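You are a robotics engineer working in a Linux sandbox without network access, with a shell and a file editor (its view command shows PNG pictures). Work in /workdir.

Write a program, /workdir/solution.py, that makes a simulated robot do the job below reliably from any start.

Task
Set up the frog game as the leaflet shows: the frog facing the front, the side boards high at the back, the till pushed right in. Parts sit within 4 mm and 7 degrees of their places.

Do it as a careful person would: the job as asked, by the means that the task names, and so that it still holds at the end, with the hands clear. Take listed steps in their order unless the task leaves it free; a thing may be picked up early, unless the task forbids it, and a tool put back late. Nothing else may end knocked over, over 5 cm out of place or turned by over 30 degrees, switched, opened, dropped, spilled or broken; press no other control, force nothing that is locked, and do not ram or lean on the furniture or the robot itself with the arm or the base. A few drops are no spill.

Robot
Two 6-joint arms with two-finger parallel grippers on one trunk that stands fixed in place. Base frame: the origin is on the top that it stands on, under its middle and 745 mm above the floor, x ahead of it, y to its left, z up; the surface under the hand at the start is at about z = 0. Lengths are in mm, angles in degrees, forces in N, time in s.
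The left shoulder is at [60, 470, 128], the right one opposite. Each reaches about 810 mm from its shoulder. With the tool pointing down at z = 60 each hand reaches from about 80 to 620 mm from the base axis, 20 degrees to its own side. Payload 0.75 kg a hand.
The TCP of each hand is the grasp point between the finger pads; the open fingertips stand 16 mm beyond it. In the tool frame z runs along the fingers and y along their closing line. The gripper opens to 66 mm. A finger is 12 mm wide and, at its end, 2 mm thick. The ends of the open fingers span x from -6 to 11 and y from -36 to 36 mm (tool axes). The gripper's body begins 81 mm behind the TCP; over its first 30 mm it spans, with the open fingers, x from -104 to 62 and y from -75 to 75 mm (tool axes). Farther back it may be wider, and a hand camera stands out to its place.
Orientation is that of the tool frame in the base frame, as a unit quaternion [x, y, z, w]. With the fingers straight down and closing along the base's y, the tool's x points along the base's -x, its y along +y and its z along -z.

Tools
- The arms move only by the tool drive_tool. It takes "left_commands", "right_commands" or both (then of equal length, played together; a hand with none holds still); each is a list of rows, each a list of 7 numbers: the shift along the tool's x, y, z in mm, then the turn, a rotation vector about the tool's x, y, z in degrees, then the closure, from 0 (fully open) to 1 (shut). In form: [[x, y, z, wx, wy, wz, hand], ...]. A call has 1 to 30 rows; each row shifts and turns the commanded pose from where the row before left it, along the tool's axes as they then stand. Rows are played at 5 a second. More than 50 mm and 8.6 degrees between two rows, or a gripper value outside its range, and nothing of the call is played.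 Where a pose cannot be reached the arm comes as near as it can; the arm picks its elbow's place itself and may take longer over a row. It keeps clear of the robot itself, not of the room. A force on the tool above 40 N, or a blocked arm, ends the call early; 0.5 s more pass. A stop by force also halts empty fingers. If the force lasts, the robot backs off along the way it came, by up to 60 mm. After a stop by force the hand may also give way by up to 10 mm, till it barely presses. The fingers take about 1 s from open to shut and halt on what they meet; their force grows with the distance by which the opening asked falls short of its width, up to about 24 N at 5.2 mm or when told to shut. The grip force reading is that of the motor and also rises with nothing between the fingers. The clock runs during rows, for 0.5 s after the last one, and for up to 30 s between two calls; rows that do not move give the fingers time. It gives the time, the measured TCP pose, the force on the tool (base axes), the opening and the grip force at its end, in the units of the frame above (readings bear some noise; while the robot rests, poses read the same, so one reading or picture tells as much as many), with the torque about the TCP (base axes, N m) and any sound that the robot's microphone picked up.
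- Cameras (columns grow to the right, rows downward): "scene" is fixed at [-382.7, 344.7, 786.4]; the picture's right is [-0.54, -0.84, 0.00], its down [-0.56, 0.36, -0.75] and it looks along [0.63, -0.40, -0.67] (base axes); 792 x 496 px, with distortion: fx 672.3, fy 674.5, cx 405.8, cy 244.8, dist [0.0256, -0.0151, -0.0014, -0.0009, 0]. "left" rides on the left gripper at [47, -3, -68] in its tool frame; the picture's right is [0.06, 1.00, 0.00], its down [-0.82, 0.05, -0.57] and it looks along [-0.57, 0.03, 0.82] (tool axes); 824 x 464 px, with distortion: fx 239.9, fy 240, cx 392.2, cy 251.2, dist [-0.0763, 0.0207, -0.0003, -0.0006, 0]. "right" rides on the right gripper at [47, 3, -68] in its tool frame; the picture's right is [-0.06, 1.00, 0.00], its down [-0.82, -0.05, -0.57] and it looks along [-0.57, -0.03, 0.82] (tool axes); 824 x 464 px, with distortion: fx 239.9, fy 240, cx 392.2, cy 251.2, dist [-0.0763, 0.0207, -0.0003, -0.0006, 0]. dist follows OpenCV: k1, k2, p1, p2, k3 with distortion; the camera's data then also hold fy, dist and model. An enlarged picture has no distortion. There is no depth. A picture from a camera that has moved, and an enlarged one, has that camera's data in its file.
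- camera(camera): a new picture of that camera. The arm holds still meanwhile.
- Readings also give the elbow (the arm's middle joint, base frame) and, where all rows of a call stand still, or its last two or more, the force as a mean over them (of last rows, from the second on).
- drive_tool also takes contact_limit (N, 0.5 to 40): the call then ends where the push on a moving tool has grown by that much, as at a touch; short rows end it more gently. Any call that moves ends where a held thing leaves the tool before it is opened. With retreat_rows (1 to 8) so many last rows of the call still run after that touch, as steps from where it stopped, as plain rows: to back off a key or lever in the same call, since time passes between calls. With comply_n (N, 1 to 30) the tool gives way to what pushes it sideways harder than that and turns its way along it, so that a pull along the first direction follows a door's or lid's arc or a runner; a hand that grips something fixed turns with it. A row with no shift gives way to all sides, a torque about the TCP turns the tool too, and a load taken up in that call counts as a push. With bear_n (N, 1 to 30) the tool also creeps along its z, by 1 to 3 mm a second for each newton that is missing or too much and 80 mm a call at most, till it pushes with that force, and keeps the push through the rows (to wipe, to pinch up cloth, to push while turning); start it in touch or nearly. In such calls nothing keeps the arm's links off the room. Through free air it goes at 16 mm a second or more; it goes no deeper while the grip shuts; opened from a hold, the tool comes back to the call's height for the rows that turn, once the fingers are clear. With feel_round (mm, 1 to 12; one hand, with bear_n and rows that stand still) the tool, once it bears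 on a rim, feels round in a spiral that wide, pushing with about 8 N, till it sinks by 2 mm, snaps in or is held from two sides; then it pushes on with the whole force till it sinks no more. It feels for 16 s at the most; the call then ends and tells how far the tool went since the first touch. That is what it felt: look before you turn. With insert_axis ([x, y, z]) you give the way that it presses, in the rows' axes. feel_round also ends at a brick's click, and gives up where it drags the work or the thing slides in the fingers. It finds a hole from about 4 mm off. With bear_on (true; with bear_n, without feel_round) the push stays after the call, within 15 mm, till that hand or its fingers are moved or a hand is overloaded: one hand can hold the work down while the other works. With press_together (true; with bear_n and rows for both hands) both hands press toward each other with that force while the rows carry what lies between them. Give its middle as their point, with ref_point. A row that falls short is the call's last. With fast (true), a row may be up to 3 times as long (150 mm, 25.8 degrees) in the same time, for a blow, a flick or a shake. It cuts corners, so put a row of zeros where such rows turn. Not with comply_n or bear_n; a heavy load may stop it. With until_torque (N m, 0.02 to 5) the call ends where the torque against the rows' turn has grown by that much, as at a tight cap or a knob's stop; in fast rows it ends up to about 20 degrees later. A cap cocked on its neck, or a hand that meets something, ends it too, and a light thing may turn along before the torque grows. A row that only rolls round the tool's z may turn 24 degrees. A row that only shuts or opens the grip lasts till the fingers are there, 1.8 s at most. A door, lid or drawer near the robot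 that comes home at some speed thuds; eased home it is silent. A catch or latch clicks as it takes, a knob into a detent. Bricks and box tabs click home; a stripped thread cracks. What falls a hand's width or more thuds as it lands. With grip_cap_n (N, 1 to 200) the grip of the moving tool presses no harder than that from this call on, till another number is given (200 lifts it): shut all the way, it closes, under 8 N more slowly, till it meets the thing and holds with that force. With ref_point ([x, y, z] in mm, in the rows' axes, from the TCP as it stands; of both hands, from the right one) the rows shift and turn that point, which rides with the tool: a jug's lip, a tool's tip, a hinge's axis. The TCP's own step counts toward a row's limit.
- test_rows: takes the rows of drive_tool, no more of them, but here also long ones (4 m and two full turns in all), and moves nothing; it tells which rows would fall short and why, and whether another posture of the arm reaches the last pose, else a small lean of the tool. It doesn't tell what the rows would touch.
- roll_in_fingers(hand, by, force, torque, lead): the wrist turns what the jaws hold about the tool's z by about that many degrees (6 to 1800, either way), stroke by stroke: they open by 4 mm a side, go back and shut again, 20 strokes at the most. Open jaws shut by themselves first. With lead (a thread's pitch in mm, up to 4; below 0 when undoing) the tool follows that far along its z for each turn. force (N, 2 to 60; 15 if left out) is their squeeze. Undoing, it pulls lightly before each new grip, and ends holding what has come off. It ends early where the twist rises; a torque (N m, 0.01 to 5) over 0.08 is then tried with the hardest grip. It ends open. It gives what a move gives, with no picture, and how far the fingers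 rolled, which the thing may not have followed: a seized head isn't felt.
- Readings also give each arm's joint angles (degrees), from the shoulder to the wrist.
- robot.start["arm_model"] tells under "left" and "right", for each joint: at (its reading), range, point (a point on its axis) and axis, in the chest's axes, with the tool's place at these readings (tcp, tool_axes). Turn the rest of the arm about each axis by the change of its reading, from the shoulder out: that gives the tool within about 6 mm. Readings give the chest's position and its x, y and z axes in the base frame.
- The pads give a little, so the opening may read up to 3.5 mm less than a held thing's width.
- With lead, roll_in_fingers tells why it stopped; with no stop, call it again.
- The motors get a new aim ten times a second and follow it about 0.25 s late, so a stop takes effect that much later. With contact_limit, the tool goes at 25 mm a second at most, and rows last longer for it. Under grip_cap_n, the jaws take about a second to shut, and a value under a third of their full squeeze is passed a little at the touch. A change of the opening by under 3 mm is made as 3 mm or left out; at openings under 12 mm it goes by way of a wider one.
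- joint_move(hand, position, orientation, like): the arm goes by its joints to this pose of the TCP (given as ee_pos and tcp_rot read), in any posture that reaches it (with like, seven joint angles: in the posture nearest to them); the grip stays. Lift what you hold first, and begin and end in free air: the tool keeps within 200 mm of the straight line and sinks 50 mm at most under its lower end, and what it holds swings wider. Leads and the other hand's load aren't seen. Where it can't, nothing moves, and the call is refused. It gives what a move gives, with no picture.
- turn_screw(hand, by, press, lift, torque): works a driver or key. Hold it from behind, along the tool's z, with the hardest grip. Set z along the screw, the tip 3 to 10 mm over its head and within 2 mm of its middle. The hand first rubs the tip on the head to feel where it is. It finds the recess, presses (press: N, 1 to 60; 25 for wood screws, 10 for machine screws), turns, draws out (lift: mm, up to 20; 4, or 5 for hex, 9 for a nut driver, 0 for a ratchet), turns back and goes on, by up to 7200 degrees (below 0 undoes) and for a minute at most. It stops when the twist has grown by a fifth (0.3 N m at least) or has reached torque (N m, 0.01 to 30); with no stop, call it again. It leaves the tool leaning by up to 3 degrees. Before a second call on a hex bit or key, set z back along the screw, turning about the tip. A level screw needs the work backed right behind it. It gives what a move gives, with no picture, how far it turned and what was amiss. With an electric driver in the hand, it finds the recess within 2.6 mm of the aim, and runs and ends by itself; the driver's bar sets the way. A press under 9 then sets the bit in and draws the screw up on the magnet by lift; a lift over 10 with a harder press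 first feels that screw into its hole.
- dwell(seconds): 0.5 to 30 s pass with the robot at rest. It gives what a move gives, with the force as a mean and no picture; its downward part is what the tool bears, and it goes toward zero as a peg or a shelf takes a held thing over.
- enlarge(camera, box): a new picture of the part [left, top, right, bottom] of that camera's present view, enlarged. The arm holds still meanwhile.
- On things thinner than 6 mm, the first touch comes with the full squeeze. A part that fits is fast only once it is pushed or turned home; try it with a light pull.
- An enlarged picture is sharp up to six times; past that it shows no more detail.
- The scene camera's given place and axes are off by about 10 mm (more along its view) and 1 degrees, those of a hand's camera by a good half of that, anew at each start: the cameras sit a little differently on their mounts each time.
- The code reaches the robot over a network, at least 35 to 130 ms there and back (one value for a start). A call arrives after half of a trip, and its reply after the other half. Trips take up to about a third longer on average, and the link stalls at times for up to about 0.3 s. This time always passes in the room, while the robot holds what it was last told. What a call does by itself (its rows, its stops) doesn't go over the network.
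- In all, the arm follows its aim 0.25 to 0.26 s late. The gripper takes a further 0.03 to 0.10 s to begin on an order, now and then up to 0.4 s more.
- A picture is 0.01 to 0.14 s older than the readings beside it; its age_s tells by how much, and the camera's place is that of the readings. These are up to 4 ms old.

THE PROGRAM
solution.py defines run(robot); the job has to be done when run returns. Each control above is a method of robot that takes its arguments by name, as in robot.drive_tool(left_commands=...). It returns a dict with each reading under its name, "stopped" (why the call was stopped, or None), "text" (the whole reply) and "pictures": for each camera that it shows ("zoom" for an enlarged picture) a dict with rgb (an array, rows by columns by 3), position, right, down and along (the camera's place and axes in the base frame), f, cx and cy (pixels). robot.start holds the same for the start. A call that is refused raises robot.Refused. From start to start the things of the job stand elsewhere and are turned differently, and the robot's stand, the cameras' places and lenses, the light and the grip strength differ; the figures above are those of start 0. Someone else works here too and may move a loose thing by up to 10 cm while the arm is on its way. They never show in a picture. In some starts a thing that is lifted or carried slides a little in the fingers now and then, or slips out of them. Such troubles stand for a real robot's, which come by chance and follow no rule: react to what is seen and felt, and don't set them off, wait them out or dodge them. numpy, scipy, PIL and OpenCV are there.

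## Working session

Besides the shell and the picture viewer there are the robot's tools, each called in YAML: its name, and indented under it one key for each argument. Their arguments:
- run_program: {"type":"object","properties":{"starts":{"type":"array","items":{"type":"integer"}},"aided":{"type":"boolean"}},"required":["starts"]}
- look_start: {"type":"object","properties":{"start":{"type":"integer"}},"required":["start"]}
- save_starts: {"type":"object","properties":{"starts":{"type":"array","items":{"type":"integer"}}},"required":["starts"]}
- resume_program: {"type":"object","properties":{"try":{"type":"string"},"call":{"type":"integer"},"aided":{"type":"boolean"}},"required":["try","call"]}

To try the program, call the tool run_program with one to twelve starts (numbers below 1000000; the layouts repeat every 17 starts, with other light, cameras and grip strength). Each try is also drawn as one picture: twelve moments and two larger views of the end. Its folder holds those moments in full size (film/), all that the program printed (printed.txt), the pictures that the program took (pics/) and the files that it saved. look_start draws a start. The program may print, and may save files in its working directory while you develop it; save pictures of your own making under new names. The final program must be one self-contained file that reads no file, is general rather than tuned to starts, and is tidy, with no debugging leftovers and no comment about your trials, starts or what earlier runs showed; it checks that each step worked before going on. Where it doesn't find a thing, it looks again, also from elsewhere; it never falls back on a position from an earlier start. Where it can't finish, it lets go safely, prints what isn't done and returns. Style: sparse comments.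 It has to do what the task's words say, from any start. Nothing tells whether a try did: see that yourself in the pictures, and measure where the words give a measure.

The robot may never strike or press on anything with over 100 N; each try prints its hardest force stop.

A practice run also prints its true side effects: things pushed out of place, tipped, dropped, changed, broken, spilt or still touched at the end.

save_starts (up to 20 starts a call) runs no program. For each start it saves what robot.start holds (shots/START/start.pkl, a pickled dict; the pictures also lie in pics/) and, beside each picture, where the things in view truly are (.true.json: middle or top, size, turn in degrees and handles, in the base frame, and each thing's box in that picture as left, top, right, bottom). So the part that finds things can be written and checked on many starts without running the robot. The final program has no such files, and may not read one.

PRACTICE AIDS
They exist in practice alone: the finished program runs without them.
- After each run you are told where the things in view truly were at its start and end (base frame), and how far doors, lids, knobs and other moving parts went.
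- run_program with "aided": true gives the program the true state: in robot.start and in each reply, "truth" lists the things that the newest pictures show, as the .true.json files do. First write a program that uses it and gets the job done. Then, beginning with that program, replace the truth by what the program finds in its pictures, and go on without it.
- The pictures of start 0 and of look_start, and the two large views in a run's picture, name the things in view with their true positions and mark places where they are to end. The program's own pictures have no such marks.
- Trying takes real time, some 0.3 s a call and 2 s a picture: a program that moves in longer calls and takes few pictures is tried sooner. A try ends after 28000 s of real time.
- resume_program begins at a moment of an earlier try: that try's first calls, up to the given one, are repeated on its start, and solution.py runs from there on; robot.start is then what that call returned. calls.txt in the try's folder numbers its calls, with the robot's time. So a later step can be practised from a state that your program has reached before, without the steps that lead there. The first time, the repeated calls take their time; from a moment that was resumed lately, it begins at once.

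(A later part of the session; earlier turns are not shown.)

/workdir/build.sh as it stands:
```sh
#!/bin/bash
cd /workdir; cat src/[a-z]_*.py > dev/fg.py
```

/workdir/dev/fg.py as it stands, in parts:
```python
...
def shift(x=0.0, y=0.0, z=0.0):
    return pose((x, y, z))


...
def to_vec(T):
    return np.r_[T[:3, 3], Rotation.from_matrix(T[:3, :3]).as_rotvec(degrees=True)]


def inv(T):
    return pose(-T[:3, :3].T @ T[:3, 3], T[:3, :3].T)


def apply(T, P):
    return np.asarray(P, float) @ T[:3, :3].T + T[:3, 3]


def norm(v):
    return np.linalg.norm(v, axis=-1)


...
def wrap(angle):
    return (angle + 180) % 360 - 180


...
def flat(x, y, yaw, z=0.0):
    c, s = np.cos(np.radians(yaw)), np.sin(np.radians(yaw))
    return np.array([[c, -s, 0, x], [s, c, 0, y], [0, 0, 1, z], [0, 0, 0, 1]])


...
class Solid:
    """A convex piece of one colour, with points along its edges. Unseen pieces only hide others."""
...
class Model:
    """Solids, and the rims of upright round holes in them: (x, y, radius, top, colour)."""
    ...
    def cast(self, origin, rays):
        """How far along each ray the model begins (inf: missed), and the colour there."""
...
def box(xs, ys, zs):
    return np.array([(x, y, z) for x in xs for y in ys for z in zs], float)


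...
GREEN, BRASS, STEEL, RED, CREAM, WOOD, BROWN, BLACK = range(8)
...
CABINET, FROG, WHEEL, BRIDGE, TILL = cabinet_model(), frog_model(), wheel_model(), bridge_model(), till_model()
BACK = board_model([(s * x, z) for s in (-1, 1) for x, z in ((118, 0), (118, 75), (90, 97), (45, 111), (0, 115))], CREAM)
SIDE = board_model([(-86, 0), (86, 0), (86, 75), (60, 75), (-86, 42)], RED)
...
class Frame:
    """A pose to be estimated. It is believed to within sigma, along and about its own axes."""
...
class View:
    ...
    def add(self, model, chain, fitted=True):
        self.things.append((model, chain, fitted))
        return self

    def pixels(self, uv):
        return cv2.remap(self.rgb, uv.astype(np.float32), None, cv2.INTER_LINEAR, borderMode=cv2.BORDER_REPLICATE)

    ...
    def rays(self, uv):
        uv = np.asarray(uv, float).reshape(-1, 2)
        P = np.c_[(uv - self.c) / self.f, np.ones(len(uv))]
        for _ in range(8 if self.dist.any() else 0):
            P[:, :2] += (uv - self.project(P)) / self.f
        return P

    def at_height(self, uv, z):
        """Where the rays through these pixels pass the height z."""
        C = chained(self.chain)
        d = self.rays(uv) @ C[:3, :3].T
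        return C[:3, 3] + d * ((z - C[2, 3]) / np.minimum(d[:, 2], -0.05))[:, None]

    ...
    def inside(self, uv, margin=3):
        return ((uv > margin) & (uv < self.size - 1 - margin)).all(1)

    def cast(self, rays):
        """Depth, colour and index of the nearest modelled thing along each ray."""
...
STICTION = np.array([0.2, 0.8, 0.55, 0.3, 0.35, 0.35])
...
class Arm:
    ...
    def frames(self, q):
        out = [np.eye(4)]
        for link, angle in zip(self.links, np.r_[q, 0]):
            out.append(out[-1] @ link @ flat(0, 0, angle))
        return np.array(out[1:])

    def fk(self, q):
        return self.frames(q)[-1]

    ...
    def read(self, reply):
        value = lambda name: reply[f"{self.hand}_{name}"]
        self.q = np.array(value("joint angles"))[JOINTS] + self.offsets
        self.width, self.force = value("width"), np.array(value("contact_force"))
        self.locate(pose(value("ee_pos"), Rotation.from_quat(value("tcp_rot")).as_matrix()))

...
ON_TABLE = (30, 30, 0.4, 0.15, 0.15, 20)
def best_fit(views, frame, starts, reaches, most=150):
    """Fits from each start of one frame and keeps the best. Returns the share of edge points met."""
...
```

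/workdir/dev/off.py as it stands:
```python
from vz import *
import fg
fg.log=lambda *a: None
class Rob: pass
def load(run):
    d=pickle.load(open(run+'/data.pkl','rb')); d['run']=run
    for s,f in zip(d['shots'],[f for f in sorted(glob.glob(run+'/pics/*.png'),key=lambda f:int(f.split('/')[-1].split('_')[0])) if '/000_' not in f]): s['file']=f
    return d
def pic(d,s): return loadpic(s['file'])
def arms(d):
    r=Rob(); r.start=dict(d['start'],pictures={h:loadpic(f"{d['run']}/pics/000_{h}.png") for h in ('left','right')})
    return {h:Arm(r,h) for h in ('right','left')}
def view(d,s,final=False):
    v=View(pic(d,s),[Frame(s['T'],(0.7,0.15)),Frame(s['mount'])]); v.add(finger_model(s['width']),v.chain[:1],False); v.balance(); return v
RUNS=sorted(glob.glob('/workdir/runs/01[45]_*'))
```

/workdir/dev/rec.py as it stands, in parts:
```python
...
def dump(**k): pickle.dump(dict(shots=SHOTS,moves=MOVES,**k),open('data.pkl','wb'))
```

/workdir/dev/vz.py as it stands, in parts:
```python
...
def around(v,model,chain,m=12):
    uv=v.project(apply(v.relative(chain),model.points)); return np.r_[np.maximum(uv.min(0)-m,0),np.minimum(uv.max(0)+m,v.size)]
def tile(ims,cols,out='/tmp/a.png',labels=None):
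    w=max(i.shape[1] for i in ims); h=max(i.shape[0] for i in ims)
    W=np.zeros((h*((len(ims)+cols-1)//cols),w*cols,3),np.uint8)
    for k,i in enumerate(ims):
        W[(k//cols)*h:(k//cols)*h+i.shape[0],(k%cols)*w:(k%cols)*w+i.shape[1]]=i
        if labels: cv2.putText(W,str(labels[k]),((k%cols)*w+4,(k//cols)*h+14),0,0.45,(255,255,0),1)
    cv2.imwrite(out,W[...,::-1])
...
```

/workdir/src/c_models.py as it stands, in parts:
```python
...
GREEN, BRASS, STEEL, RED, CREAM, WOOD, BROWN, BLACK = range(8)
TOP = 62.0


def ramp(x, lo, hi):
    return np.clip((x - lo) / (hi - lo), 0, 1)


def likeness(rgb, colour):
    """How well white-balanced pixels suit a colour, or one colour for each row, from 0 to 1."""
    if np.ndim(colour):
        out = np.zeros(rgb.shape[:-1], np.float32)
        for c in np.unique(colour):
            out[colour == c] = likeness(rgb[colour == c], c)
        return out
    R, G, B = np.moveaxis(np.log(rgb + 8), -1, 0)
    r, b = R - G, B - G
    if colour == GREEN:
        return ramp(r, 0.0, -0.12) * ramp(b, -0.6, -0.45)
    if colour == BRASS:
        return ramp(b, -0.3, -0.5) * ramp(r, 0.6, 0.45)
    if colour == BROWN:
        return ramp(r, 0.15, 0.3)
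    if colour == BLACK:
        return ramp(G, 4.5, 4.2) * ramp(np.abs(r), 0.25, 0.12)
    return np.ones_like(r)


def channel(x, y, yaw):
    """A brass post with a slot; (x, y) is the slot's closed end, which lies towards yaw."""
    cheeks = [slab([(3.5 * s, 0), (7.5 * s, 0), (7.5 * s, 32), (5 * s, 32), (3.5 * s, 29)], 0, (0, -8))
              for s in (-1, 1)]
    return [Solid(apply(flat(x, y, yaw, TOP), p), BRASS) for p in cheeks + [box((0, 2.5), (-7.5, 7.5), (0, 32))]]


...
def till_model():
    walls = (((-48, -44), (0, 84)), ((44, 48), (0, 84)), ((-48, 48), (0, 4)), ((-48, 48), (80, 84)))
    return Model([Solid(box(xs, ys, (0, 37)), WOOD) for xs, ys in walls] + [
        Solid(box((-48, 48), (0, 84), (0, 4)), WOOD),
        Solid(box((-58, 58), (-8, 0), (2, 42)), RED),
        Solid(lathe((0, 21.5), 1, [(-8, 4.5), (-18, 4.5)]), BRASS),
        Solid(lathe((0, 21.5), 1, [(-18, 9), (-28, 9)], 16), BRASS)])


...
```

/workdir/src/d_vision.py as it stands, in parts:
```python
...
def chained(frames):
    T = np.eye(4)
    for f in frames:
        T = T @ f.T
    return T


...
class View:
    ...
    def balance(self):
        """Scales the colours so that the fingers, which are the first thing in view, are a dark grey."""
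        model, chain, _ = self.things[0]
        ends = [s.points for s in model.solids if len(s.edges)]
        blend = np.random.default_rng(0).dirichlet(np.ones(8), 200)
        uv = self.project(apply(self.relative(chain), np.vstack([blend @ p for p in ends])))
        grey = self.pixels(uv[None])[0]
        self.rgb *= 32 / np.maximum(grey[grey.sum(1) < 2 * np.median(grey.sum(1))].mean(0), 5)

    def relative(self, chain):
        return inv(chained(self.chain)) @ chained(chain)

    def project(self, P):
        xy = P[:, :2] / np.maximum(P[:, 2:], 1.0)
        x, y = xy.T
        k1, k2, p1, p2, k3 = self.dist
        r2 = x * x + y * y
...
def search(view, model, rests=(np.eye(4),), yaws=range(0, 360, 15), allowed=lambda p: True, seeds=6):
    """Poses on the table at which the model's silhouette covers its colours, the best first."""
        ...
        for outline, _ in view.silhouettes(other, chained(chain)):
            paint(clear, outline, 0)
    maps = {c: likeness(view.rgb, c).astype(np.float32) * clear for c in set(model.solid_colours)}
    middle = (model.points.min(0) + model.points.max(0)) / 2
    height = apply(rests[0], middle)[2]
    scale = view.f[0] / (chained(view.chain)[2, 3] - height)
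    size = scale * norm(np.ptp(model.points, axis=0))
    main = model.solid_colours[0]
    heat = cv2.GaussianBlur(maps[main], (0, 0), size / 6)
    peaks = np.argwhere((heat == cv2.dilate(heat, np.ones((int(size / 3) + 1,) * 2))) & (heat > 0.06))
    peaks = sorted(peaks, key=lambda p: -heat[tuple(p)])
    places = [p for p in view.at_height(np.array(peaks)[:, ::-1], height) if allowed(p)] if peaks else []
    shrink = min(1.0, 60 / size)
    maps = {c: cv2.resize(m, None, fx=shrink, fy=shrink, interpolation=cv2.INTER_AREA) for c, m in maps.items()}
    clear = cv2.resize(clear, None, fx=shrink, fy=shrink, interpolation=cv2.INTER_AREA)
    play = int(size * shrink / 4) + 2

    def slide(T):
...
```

View /tmp/a.png

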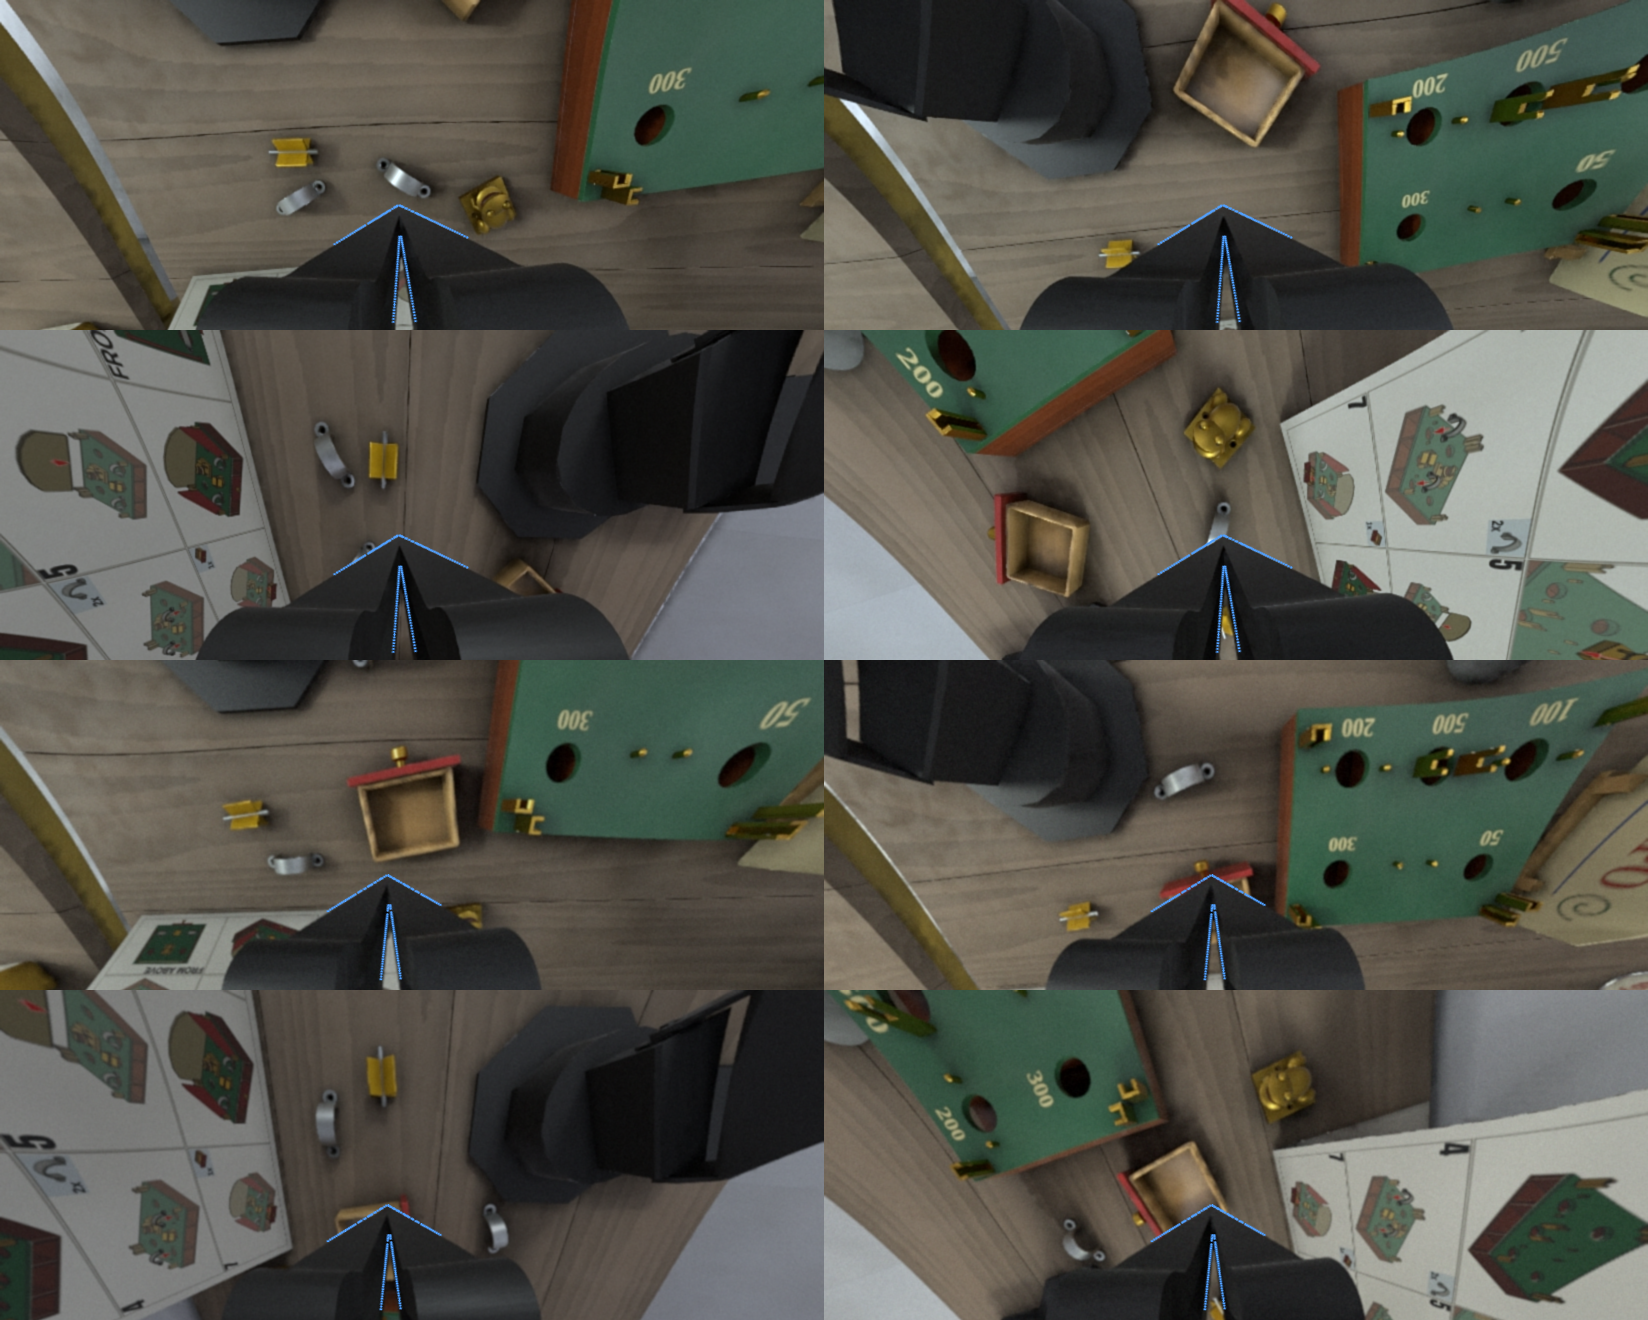

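```bash
cd /workdir; cat >> dev/off.py <<'E'
NAMES={'brass frog':(FROG,0,(0,2.5,0)),'paddle wheel':(WHEEL,90,(0,0,14.5)),'little bridge':(BRIDGE,0,(0,0,0)),'token till':(TILL,0,(0,-28,0)),'arched back board':(BACK,0,(0,0,9)),'sloping side board':(SIDE,0,(0,0,9)),'frog game cabinet':(CABINET,0,(0,0,0))}
def truths(d):
    c=[t for t in d['truth'] if 'cabinet' in t['name']][0]; o=d['C'][:2,3]-c['centre'][:2]; out=[]
    for t in d['truth']:
        if t['name'] in NAMES:
            m,dy,p=NAMES[t['name']]; out.append((t['name'],m,d['C'] if m is CABINET else flat(*(o+t['centre'][:2]),t['yaw']+dy)@shift(*p)))
    return out
E
cat > /tmp/u5.py <<'E'
import sys; sys.path.insert(0,'/workdir/dev')
from off import *
import matplotlib; matplotlib.use('Agg')
E
python /tmp/u5.py 2>&1 | tail -1; cat > /tmp/u5.py <<'E'
import sys; sys.path.insert(0,'/workdir/dev')
from off import *
rng=np.random.default_rng(0); D={}
CN='GREEN BRASS STEEL RED CREAM WOOD BROWN BLACK'.split()
for run in RUNS:
    d=load(run); TT=truths(d)
    for s in d['shots'][6:]:
        v=view(d,s)
        for n,m,T in TT: v.add(m,[Frame(T)])
        uv=[rng.uniform([5,5],[818,300],(400,2))]
        for n,m,T in TT:
            b=around(v,m,[Frame(T)],0)
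            if (b[2:]>b[:2]).all() and m is not CABINET: uv.append(rng.uniform(b[:2],b[2:],(200,2)))
        uv=np.vstack(uv); uv=uv[v.inside(uv)]
        L=[v.cast(v.rays(uv+o)) for o in ((0,0),(2,0),(-2,0),(0,2),(0,-2))]
        lab=np.array([l[1]*100+l[2] for l in L]); ok=(lab==lab[0]).all(0); px=v.pixels(uv[None])[0]; W=v.at_height(uv,0)
        for l in np.unique(lab[0]):
            k=ok&(lab[0]==l)
            if l<0: k&=(W[:,0]>130)&(W[:,0]<370)&(np.abs(W[:,1])<520)&((W[:,1]<100)); name='table'
            else: name=(['fingers']+[t[0].split()[-1] for t in TT])[l%100]+' '+CN[l//100]
            if k.sum()>8: D.setdefault(name,[]).append(px[k])
pickle.dump(D,open('/tmp/col.pkl','wb'))
im=np.zeros((900,1200,3),np.uint8)+255
for i,(n,L) in enumerate(sorted(D.items())):
    f=lambda p:(lambda l:np.c_[l[:,0]-l[:,1],l[:,2]-l[:,1],l[:,1]])(np.log(p+8))
    a=f(np.vstack(L)); med=np.array([np.median(f(p),0) for p in L])
    print(f'{n:16s}',len(L),'r',np.percentile(a[:,0],[3,15,50,85,97]),'b',np.percentile(a[:,1],[3,15,50,85,97]),'G',np.percentile(a[:,2],[3,50,97]),'sd',med.std(0))
E
python /tmp/u5.py
```

```text
ModuleNotFoundError: No module named 'matplotlib'
board CREAM      144 r [-0.03  0.02  0.07  0.15  0.43] b [-0.26 -0.23 -0.18 -0.15 -0.1 ] G [4.03 4.84 5.32] sd [0.05 0.03 0.24]
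board RED        187 r [0.12 0.33 0.59 0.73 0.89] b [-0.39 -0.34 -0.14  0.01  0.04] G [3.39 4.06 4.62] sd [0.18 0.11 0.31]
bridge STEEL     293 r [-0.07 -0.05 -0.    0.07  0.13] b [-0.13 -0.07  0.01  0.05  0.08] G [3.87 4.78 5.47] sd [0.05 0.06 0.25]
cabinet BRASS    103 r [-0.29 -0.12  0.12  0.3   0.47] b [-1.47 -1.29 -1.02 -0.61 -0.2 ] G [3.09 4.02 5.1 ] sd [0.11 0.25 0.23]
cabinet BROWN    78 r [0.16 0.4  0.54 0.6  0.64] b [-0.56 -0.49 -0.4  -0.26 -0.14] G [3.31 3.84 4.21] sd [0.08 0.07 0.23]
cabinet GREEN    208 r [-0.51 -0.43 -0.32 -0.17  0.26] b [-0.34 -0.22 -0.15 -0.08 -0.02] G [2.85 4.65 5.19] sd [0.07 0.05 0.19]
fingers BLACK    286 r [-0.1  -0.04 -0.    0.06  0.13] b [-0.19 -0.06  0.    0.05  0.1 ] G [2.97 3.75 4.71] sd [0.03 0.03 0.15]
frog BRASS       162 r [0.1  0.16 0.21 0.29 0.38] b [-1.3  -1.06 -0.84 -0.62 -0.13] G [3.64 4.42 5.06] sd [0.04 0.14 0.23]
frog BROWN       5 r [0.18 0.2  0.32 0.37 0.41] b [-0.86 -0.68 -0.09 -0.02  0.04] G [3.65 3.82 4.69] sd [0.04 0.25 0.12]
table            232 r [0.02 0.06 0.09 0.13 0.19] b [-0.24 -0.13 -0.1  -0.07 -0.03] G [3.76 4.54 5.04] sd [0.04 0.04 0.25]
till RED         49 r [0.19 0.44 0.74 0.87 0.99] b [-0.33 -0.18 -0.05  0.01  0.05] G [3.31 4.22 4.78] sd [0.13 0.06 0.33]
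till WOOD        136 r [0.09 0.15 0.2  0.28 0.35] b [-0.46 -0.41 -0.35 -0.21 -0.08] G [3.79 4.62 5.17] sd [0.05 0.05 0.23]
wheel BRASS      128 r [0.08 0.15 0.2  0.23 0.29] b [-1.59 -1.4  -1.02 -0.49 -0.13] G [4.28 4.87 5.28] sd [0.04 0.35 0.22]
wheel STEEL      6 r [-0.06 -0.04  0.02  0.14  0.2 ] b [-1.59 -0.15 -0.07  0.02  0.03] G [3.84 4.75 5.41] sd [0.07 0.06 0.29]
```

```bash
cd /workdir; python - <<'E'
s=open('/workdir/src/c_models.py').read()
a=s.index("    R, G, B = np.moveaxis"); b=s.index("def channel")
s=s[:a]+'''    r, b, light = tints(rgb)
    if colour == GREEN:
        return ramp(r, 0.0, -0.12) * ramp(b, -0.6, -0.45)
    if colour == BRASS:
        return ramp(b, -0.35, -0.55) * ramp(r, 0.6, 0.45)
    if colour == STEEL:
        return ramp(r - b, 0.16, 0.08) * ramp(r, -0.2, -0.12) * ramp(light, 3.6, 4.0)
    if colour == RED:
        return ramp(r, 0.22, 0.4) * ramp(b, -0.38, -0.24)
    if colour == CREAM:
        return ramp(r + b, -0.02, -0.07) * ramp(b, -0.42, -0.3) * ramp(r, -0.12, -0.04)
    if colour == WOOD:
        return ramp(b, -0.16, -0.26) * ramp(b, -0.7, -0.55) * ramp(r, 0.5, 0.38) * ramp(r, 0.02, 0.1)
    if colour == BROWN:
        return ramp(r, 0.15, 0.3)
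    return ramp(light, 4.5, 4.2) * ramp(np.abs(r), 0.25, 0.12)


'''+s[b:]
s=s.replace('''def likeness(rgb''','''def tints(rgb):
    """Red and blue against green, and lightness, as logarithms."""
    R, G, B = np.moveaxis(np.log(rgb + 8), -1, 0)
    return R - G, B - G, G


def likeness(rgb''')
s=s.replace('''    return Model([Solid(box(xs, ys, (0, 37)), WOOD) for xs, ys in walls] + [
        Solid(box((-48, 48), (0, 84), (0, 4)), WOOD),''','''    return Model([Solid(box(xs, ys, (0, 37)), WOOD) for xs, ys in walls] + [
        Solid(box((-48, 48), (0, 84), (0, 4)), WOOD),''')
open('/workdir/src/c_models.py','w').write(s)
s=open('/workdir/src/d_vision.py').read()
s=s.replace('''.mean(0), 5)
''','''.mean(0), 5)
        r, b, light = tints(self.rgb[:self.size[1] // 2:4, ::4].reshape(-1, 3))
        seen, table = np.c_[r, b][light > 4], np.array(TABLE_TINT)
        for width in (0.06, 0.05, 0.04, 0.03, 0.03):
            weight = np.exp(-0.5 * (norm(seen - table) / width) ** 2)
            table = (weight @ seen + 20 * table) / (weight.sum() + 20)
        if weight.sum() > 0.06 * len(light) and norm(table - TABLE_TINT) < 0.13:
            self.rgb *= np.exp(1.08 * np.insert(TABLE_TINT - table, 1, 0)).astype(np.float32)
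''')
s=s.replace('"""Scales the colours so that the fingers, which are the first thing in view, are a dark grey."""','"""Balances the colours by the fingers (the first thing in view), then finely by the table."""')
open('/workdir/src/d_vision.py','w').write(s)
s=open('/workdir/src/c_models.py').read()
s=s.replace("TOP = 62.0\n","TABLE_TINT = (0.10, -0.10)\nTOP = 62.0\n")
open('/workdir/src/c_models.py','w').write(s)
E
./build.sh; python /tmp/u5.py | grep -E "table|STEEL|CREAM|GREEN|fingers"; cat > /tmp/u6.py <<'E'
import sys; sys.path.insert(0,'/workdir/dev')
from off import *
ims=[]
for run,k in ((5,0),(3,2),(7,0),(9,3),(10,4),(12,5)):
    d=load(RUNS[run]); s=[s for s in d['shots'] if s['tag'] in('area','rack')][k]; v=view(d,s)
    L=lambda *cs:(np.dstack([likeness(v.rgb,c) for c in cs])*255).astype(np.uint8)
    ims+=[cv2.resize(i[:300],None,fx=.65,fy=.65,interpolation=cv2.INTER_AREA) for i in (np.clip(v.rgb,0,255).astype(np.uint8),L(RED,BRASS,STEEL),L(WOOD,CREAM,GREEN))]
tile(ims,3)
E
python /tmp/u6.py
```

```text
board CREAM      144 r [0.02 0.04 0.06 0.12 0.42] b [-0.26 -0.23 -0.2  -0.16 -0.11] G [4.03 4.84 5.32] sd [0.03 0.03 0.24]
bridge STEEL     293 r [-0.04 -0.03 -0.01  0.07  0.11] b [-0.14 -0.07  0.01  0.04  0.06] G [3.87 4.78 5.47] sd [0.03 0.06 0.25]
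cabinet GREEN    208 r [-0.53 -0.44 -0.31 -0.16  0.24] b [-0.35 -0.23 -0.16 -0.09 -0.04] G [2.85 4.65 5.19] sd [0.08 0.05 0.19]
fingers BLACK    286 r [-0.07 -0.03  0.01  0.05  0.12] b [-0.2  -0.06  0.01  0.05  0.08] G [2.97 3.75 4.71] sd [0.02 0.03 0.15]
table            232 r [0.04 0.08 0.1  0.12 0.17] b [-0.25 -0.12 -0.1  -0.09 -0.02] G [3.76 4.54 5.04] sd [0.02 0.03 0.25]
wheel STEEL      6 r [-0.02 -0.01  0.05  0.18  0.24] b [-1.59 -0.15 -0.06  0.02  0.03] G [3.84 4.75 5.41] sd [0.07 0.06 0.29]
```

View /tmp/a.png

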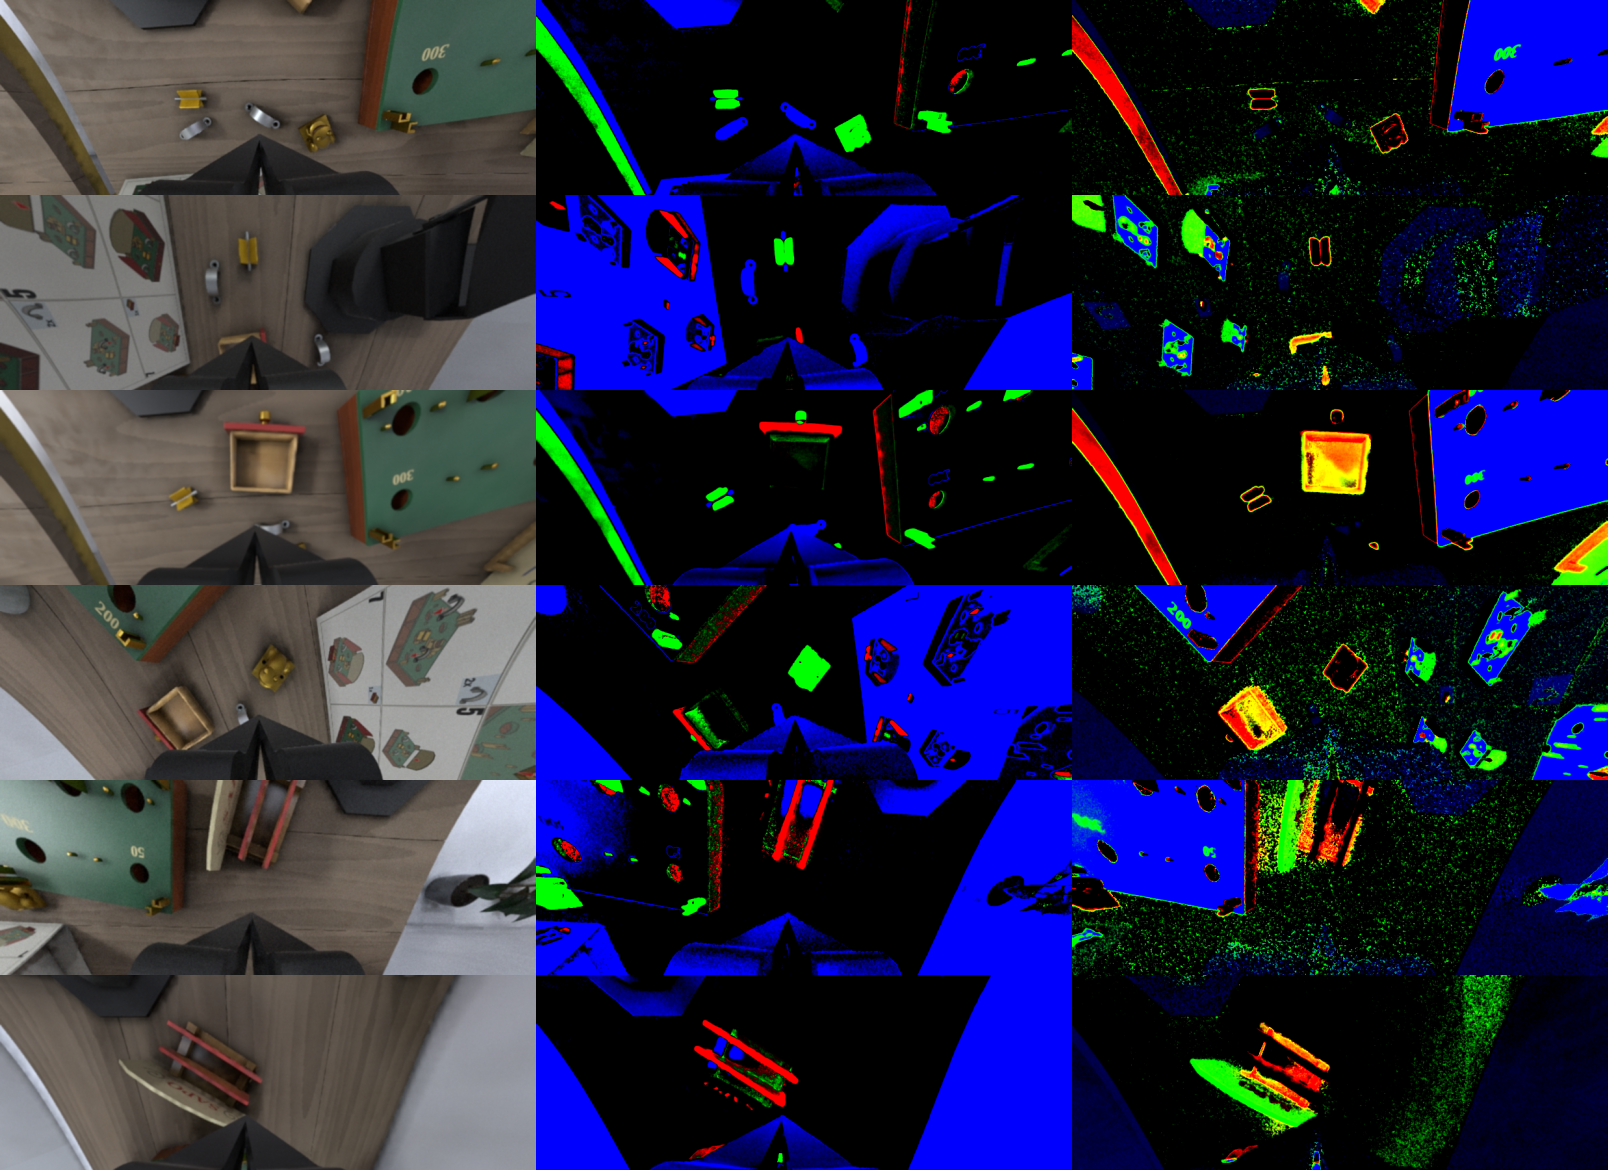

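```bash
cd /workdir; python - <<'E'
s=open('/workdir/src/d_vision.py').read()
s=s.replace("heat = cv2.GaussianBlur(maps[main], (0, 0), size / 6)","heat = cv2.blur(cv2.GaussianBlur(maps[main], (0, 0), size / 8), (3, 3)) - 1.2 * cv2.blur(maps[main], (int(1.3 * size),) * 2)")
s=s.replace("(heat > 0.06)","(heat > 0.04)")
open('/workdir/src/d_vision.py','w').write(s)
E
./build.sh; cat > /tmp/u7.py <<'E'
import sys,time; sys.path.insert(0,'/workdir/dev')
from off import *
out=[]
SPEC={'frog':(FROG,np.eye(4),range(0,360,15)),'wheel':(WHEEL,shift(z=14.5),range(0,180,15)),'bridge':(BRIDGE,np.eye(4),range(0,180,15)),'till':(TILL,np.eye(4),range(0,360,15)),'back':(BACK,shift(z=9),range(0,180,10)),'side':(SIDE,shift(z=9),range(0,360,10))}
which=sys.argv[1].split(',')
for ri,run in enumerate(RUNS):
    d=load(run); TT=truths(d)
    for si,s in enumerate(d['shots']):
        if s['tag'] not in ('area','rack'): continue
        v=view(d,s); v.add(CABINET,[Frame(d['C'])],False)
        for name in which:
            m,rest,yaws=SPEC[name]
            if (name in('back','side'))!=(s['tag']=='rack'): continue
            t0=time.time(); G=search(v,m,[rest],yaws,lambda p: 0<p[0]<520 and abs(p[1])<600,seeds=4); t1=time.time()
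            tr=[T for n,mm,T in TT if mm is m]; res=[]
            for sc,T in G:
                if sc<0.1 or sum(norm(T[:2,3]-r[2][:2,3])<25 for r in res)>=4: continue
                f=Frame(T,ON_TABLE); v.add(m,[f]); sh=best_fit([v],f,[T],(6,4,3,2)); v.things.pop()
                e=min((to_vec(inv(t)@f.T) for t in tr),key=lambda e:norm(e[:2]))
                if name in('wheel','bridge','back'): e[5]=wrap(2*e[5])/2
                res.append((sc,sh,f.T,e))
            vis=[(v.cast((lambda P:P/P[:,2:])(apply(inv(chained(v.chain))@t,m.points)))[2]<0)[v.inside(v.project(apply(inv(chained(v.chain))@t,m.points)))].sum()/len(m.points) for t in tr]
            out.append((name,ri,si,res,vis,tr,t1-t0,time.time()-t1))
pickle.dump(out,open(f'/tmp/det_{which[0]}.pkl','wb'))
E
cat > /tmp/u8.py <<'E'
import sys; sys.path.insert(0,'/workdir/dev')
from off import *
out=sum([pickle.load(open(f'/tmp/det_{w}.pkl','rb')) for w in sys.argv[1:]],[])
for name in dict.fromkeys(o[0] for o in out):
    good=[];bad=[];miss=[];wy=[]
    for n,ri,si,res,vis,tr,t1,t2 in out:
        if n!=name: continue
        for t,vv in zip(tr,vis):
            near=[r for r in res if norm(r[2][:2,3]-t[:2,3])<(15 if name not in('till','side','back') else 20)]
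            if vv>0.9:
                if not near: miss.append((ri,si))
                else:
                    b=max(near,key=lambda r:r[0]+r[1])
                    (good if abs(b[3][5])<8 and norm(b[3][:2])<5 else wy).append(np.r_[b[0],b[1],b[3],ri,si])
        bad+=[(r[0],r[1],ri,si,*r[2][:2,3]) for r in res if norm(r[3][:2])>50]
    good=np.array(good); print(name,len(good),'sil',np.percentile(good[:,0],[0,10,50]),'met',np.percentile(good[:,1],[0,10,50]),'err',good[:,2:8].mean(0),good[:,2:8].std(0),'t',np.mean([o[6:] for o in out if o[0]==name],0))
    print(' miss',miss); print(' wrong',np.array(wy)[:6],len(wy)); print(' false',np.array(sorted(bad,key=lambda b:-b[0]-b[1])[:4]))
E
(python /tmp/u7.py frog,wheel,back & python /tmp/u7.py bridge,till,side; wait); python /tmp/u8.py frog bridge
```

```text
frog 16 sil [0.68 0.73 0.82] met [0.55 0.59 0.74] err [-0.03 -0.55 -0.01 -0.    0.    0.02] [1.17 1.96 0.03 0.01 0.   0.55] t [0.31 0.05]
 miss []
 wrong [[ 0.74  0.65 -0.62 -4.97 -0.05  0.    0.    0.    8.   13.  ]
 [ 0.73  0.56  5.28 -3.44 -0.03  0.    0.   -1.78 12.   13.  ]
 [ 0.79  0.82  4.92 -2.01 -0.03 -0.    0.    0.1  12.   16.  ]] 3
 false [[   0.13    0.41    0.     15.    329.46 -315.31]
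 [   0.12    0.42   10.     13.    153.75 -267.34]
 [   0.12    0.42    0.     15.    330.91 -314.75]
 [   0.12    0.42   10.     13.    154.58 -268.26]]
wheel 25 sil [0.49 0.59 0.68] met [0.62 0.65 0.78] err [-0.44  0.35 -0.04 -0.   -0.   -0.03] [1.08 2.27 0.02 0.01 0.   0.82] t [0.21 0.1 ]
 miss []
 wrong [[ 0.64  0.62 -0.77  6.84 -0.06  0.01 -0.   -0.98  8.   13.  ]
 [ 0.64  0.73  0.34  7.52 -0.04 -0.01 -0.   -0.45  8.   14.  ]
 [ 0.79  0.82 -1.05  7.82 -0.06  0.01  0.    0.2   8.   15.  ]
 [ 0.58  0.65 -1.16  5.64 -0.04  0.01  0.   -0.45 12.   13.  ]
 [ 0.6   0.74  1.69  4.86 -0.03 -0.01 -0.   -0.92 12.   14.  ]
 [ 0.69  0.86 -0.92  6.95 -0.01 -0.   -0.    0.43 12.   15.  ]] 6
 false [[   0.56    0.51    9.     13.    349.6  -259.3 ]
 [   0.56    0.46    9.     13.    349.58 -259.33]
 [   0.55    0.43   11.     13.    359.7  -278.02]
 [   0.51    0.46    9.     13.    349.62 -256.45]]
back 12 sil [0.11 0.15 0.25] met [0.72 0.74 0.86] err [ 0.25  0.34 -0.03 -0.03  0.    0.01] [1.29 0.97 0.05 0.05 0.08 0.36] t [0.12 0.04]
 miss [(0, 23), (0, 24), (1, 24), (5, 24), (6, 25), (7, 24)]
 wrong [[ 0.25  0.77  3.69  3.7  -0.03  0.    0.14 -0.44 10.   24.  ]] 1
 false [[  0.15   0.18   3.    22.   175.08 190.35]
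 [  0.12   0.16  11.    22.   352.26 171.26]
 [  0.11   0.15  11.    23.   433.17 143.04]
 [  0.14   0.11   3.    22.   158.42 199.31]]
bridge 29 sil [0.48 0.55 0.68] met [0.58 0.61 0.74] err [-0.29  0.22 -0.01 -0.    0.   -0.15] [1.21 1.98 0.02 0.   0.01 0.4 ] t [0.21 0.34]
 miss [(8, 15), (12, 15)]
 wrong [[ 0.71  0.74 -0.45 -5.01 -0.03  0.    0.   -0.73  2.   15.  ]
 [ 0.8   0.63 -0.32 -6.52 -0.01  0.    0.   -1.31  8.   13.  ]
 [ 0.7   0.81 -0.56 -7.43 -0.03 -0.   -0.01 -1.03  8.   15.  ]
 [ 0.73  0.79  0.13 -6.25 -0.04  0.   -0.01 -1.    8.   16.  ]
 [ 0.73  0.72  4.51 -2.15 -0.03  0.   -0.01 -0.75 10.   13.  ]
 [ 0.53  0.75  4.07 -5.09 -0.02 -0.    0.   -0.83 12.   13.  ]] 6
 false [[   0.67    0.46    3.     13.    488.88 -336.18]
 [   0.61    0.52   10.     13.    483.02 -326.8 ]
 [   0.61    0.49    4.     14.    464.54 -357.27]
 [   0.61    0.48   10.     13.    482.9  -326.85]]
till 17 sil [0.11 0.18 0.64] met [0.53 0.53 0.58] err [ 1.11 -0.57 -0.03 -0.   -0.    0.  ] [1.42 2.29 0.04 0.01 0.   0.58] t [0.4  0.06]
 miss [(8, 16)]
 wrong [] 0
 false [[   0.59    0.51    4.     14.    246.5  -315.5 ]
 [   0.53    0.51    0.     14.    257.61 -293.64]
 [   0.49    0.51    4.     14.    246.51 -315.47]
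 [   0.39    0.61   11.     16.    170.97 -345.14]]
side 18 sil [0.11 0.14 0.24] met [0.68 0.75 0.88] err [-0.25  0.6  -0.03 -0.   -0.    0.01] [1.56 1.04 0.02 0.03 0.   0.4 ] t [0.13 0.04]
 miss [(0, 23), (0, 24), (1, 24), (2, 23), (3, 22), (3, 24), (4, 23), (4, 24), (5, 23), (5, 24), (6, 23), (6, 24), (6, 25), (6, 25), (7, 22), (7, 23), (7, 24), (8, 22), (8, 23), (8, 24), (9, 23), (9, 24), (10, 23), (10, 24), (11, 24), (12, 22), (12, 23), (12, 24)]
 wrong [[   0.31    0.63   18.97    0.71    0.01    0.01   -0.02 -176.23    0.     23.  ]
 [   0.53    0.93    5.64    0.73    0.01    0.01    0.02 -179.03    1.     23.  ]
 [   0.21    0.55   16.13   -2.15   -0.     -0.      0.    176.49    3.     24.  ]
 [   0.13    0.53   11.46   -0.51    0.01   -0.      0.    175.35    6.     24.  ]
 [   0.57    0.84    6.58    2.52   -0.01   -0.01   -0.     -0.54   10.     23.  ]
 [   0.42    0.9     3.97    3.23   -0.04   -0.07   -0.     -0.39   10.     24.  ]] 6
 false [[  0.1    0.68   4.    22.   382.38 314.67]
 [  0.13   0.58   4.    23.   389.88 319.17]]
```

```bash
cd /workdir; cat > /tmp/u9.py <<'E'
import sys; sys.path.insert(0,'/workdir/dev')
from off import *
X=[]
for ri,run in enumerate(RUNS):
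    d=load(run); A=arms(d)
    for h,shake,aim,q,bias,lead,F,s in d['moves']:
        a=A[h]; Fr=a.frames(q); r=lambda p,j: np.cross(p-Fr[j,:3,3],[0,0,-1])@Fr[j,:3,2]
        pts=[(Fr[1,:3,3]+Fr[2,:3,3])/2,(Fr[2,:3,3]+Fr[4,:3,3])/2,(Fr[4,:3,3]*.55+Fr[6,:3,3]*.45)]
        g=[0,r(pts[0],1)*.6+r(pts[1],1)*.8+r(pts[2],1),r(pts[1],2)*.8+r(pts[2],2),r(pts[2],3),r(pts[2],4),0]
        X.append((ri*2+(h=='left'),shake,q-aim-bias-0.8*lead,lead/STICTION,np.array(g),to_vec(inv(a.fk(aim))@a.fk(q))[:3],a.fk(q)[2,3]-a.fk(aim)[2,3]))
I=np.array([x[0] for x in X]); sh=np.array([x[1] for x in X]); E=np.array([x[2] for x in X]); L=np.array([x[3] for x in X]); G=np.array([x[4] for x in X])
for j in range(6):
    ok=(np.abs(L[:,j])>0.99)|sh
    M=np.c_[np.ones(len(E)),G[:,j]/100,L[:,j],L[:,j]*G[:,j]/100][ok]; c=np.linalg.lstsq(M,E[ok,j],rcond=None)[0]; res=E[ok,j]-M@c
    per=np.array([np.linalg.lstsq(M[I[ok]==i][:,[0,2]],res[I[ok]==i],rcond=None)[0] for i in np.unique(I)])
    print(j,'g range',np.percentile(G[:,j],[5,50,95]),'coef',np.round(c,3).tolist(),'res',res.std().round(2),'dith',res[sh[ok]].std().round(2),'per-arm sd (const,fric)',per.std(0))
P=np.array([x[5] for x in X]); Z=np.array([x[6] for x in X]); print(P[~sh].std(0),np.percentile(Z[~sh],[1,10,50,90,99]),P[sh].std(0))
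E
python /tmp/u9.py
```

```text
0 g range [0. 0. 0.] coef [0.05, 0.0, -0.131, 0.0] res 0.17 dith 0.16 per-arm sd (const,fric) [0.07 0.04]
1 g range [195.89 458.39 897.54] coef [-0.008, 0.142, -0.2, -0.071] res 0.2 dith 0.16 per-arm sd (const,fric) [0.07 0.03]
2 g range [378.23 408.01 437.2 ] coef [-1.067, 0.363, 1.185, -0.383] res 0.31 dith 0.17 per-arm sd (const,fric) [0.11 0.07]
3 g range [-22.55  -0.02  10.95] coef [-0.029, 0.556, -0.107, 0.123] res 0.13 dith 0.13 per-arm sd (const,fric) [0.05 0.05]
4 g range [-13.33   0.31  24.41] coef [0.045, 0.149, -0.158, -0.29] res 0.24 dith 0.19 per-arm sd (const,fric) [0.1  0.05]
5 g range [0. 0. 0.] coef [0.047, 0.0, -0.193, 0.0] res 0.23 dith 0.22 per-arm sd (const,fric) [0.08 0.06]
[1.16 1.05 1.82] [-2.79 -1.23  1.49  3.78  4.95] [0.78 0.68 1.28]
```

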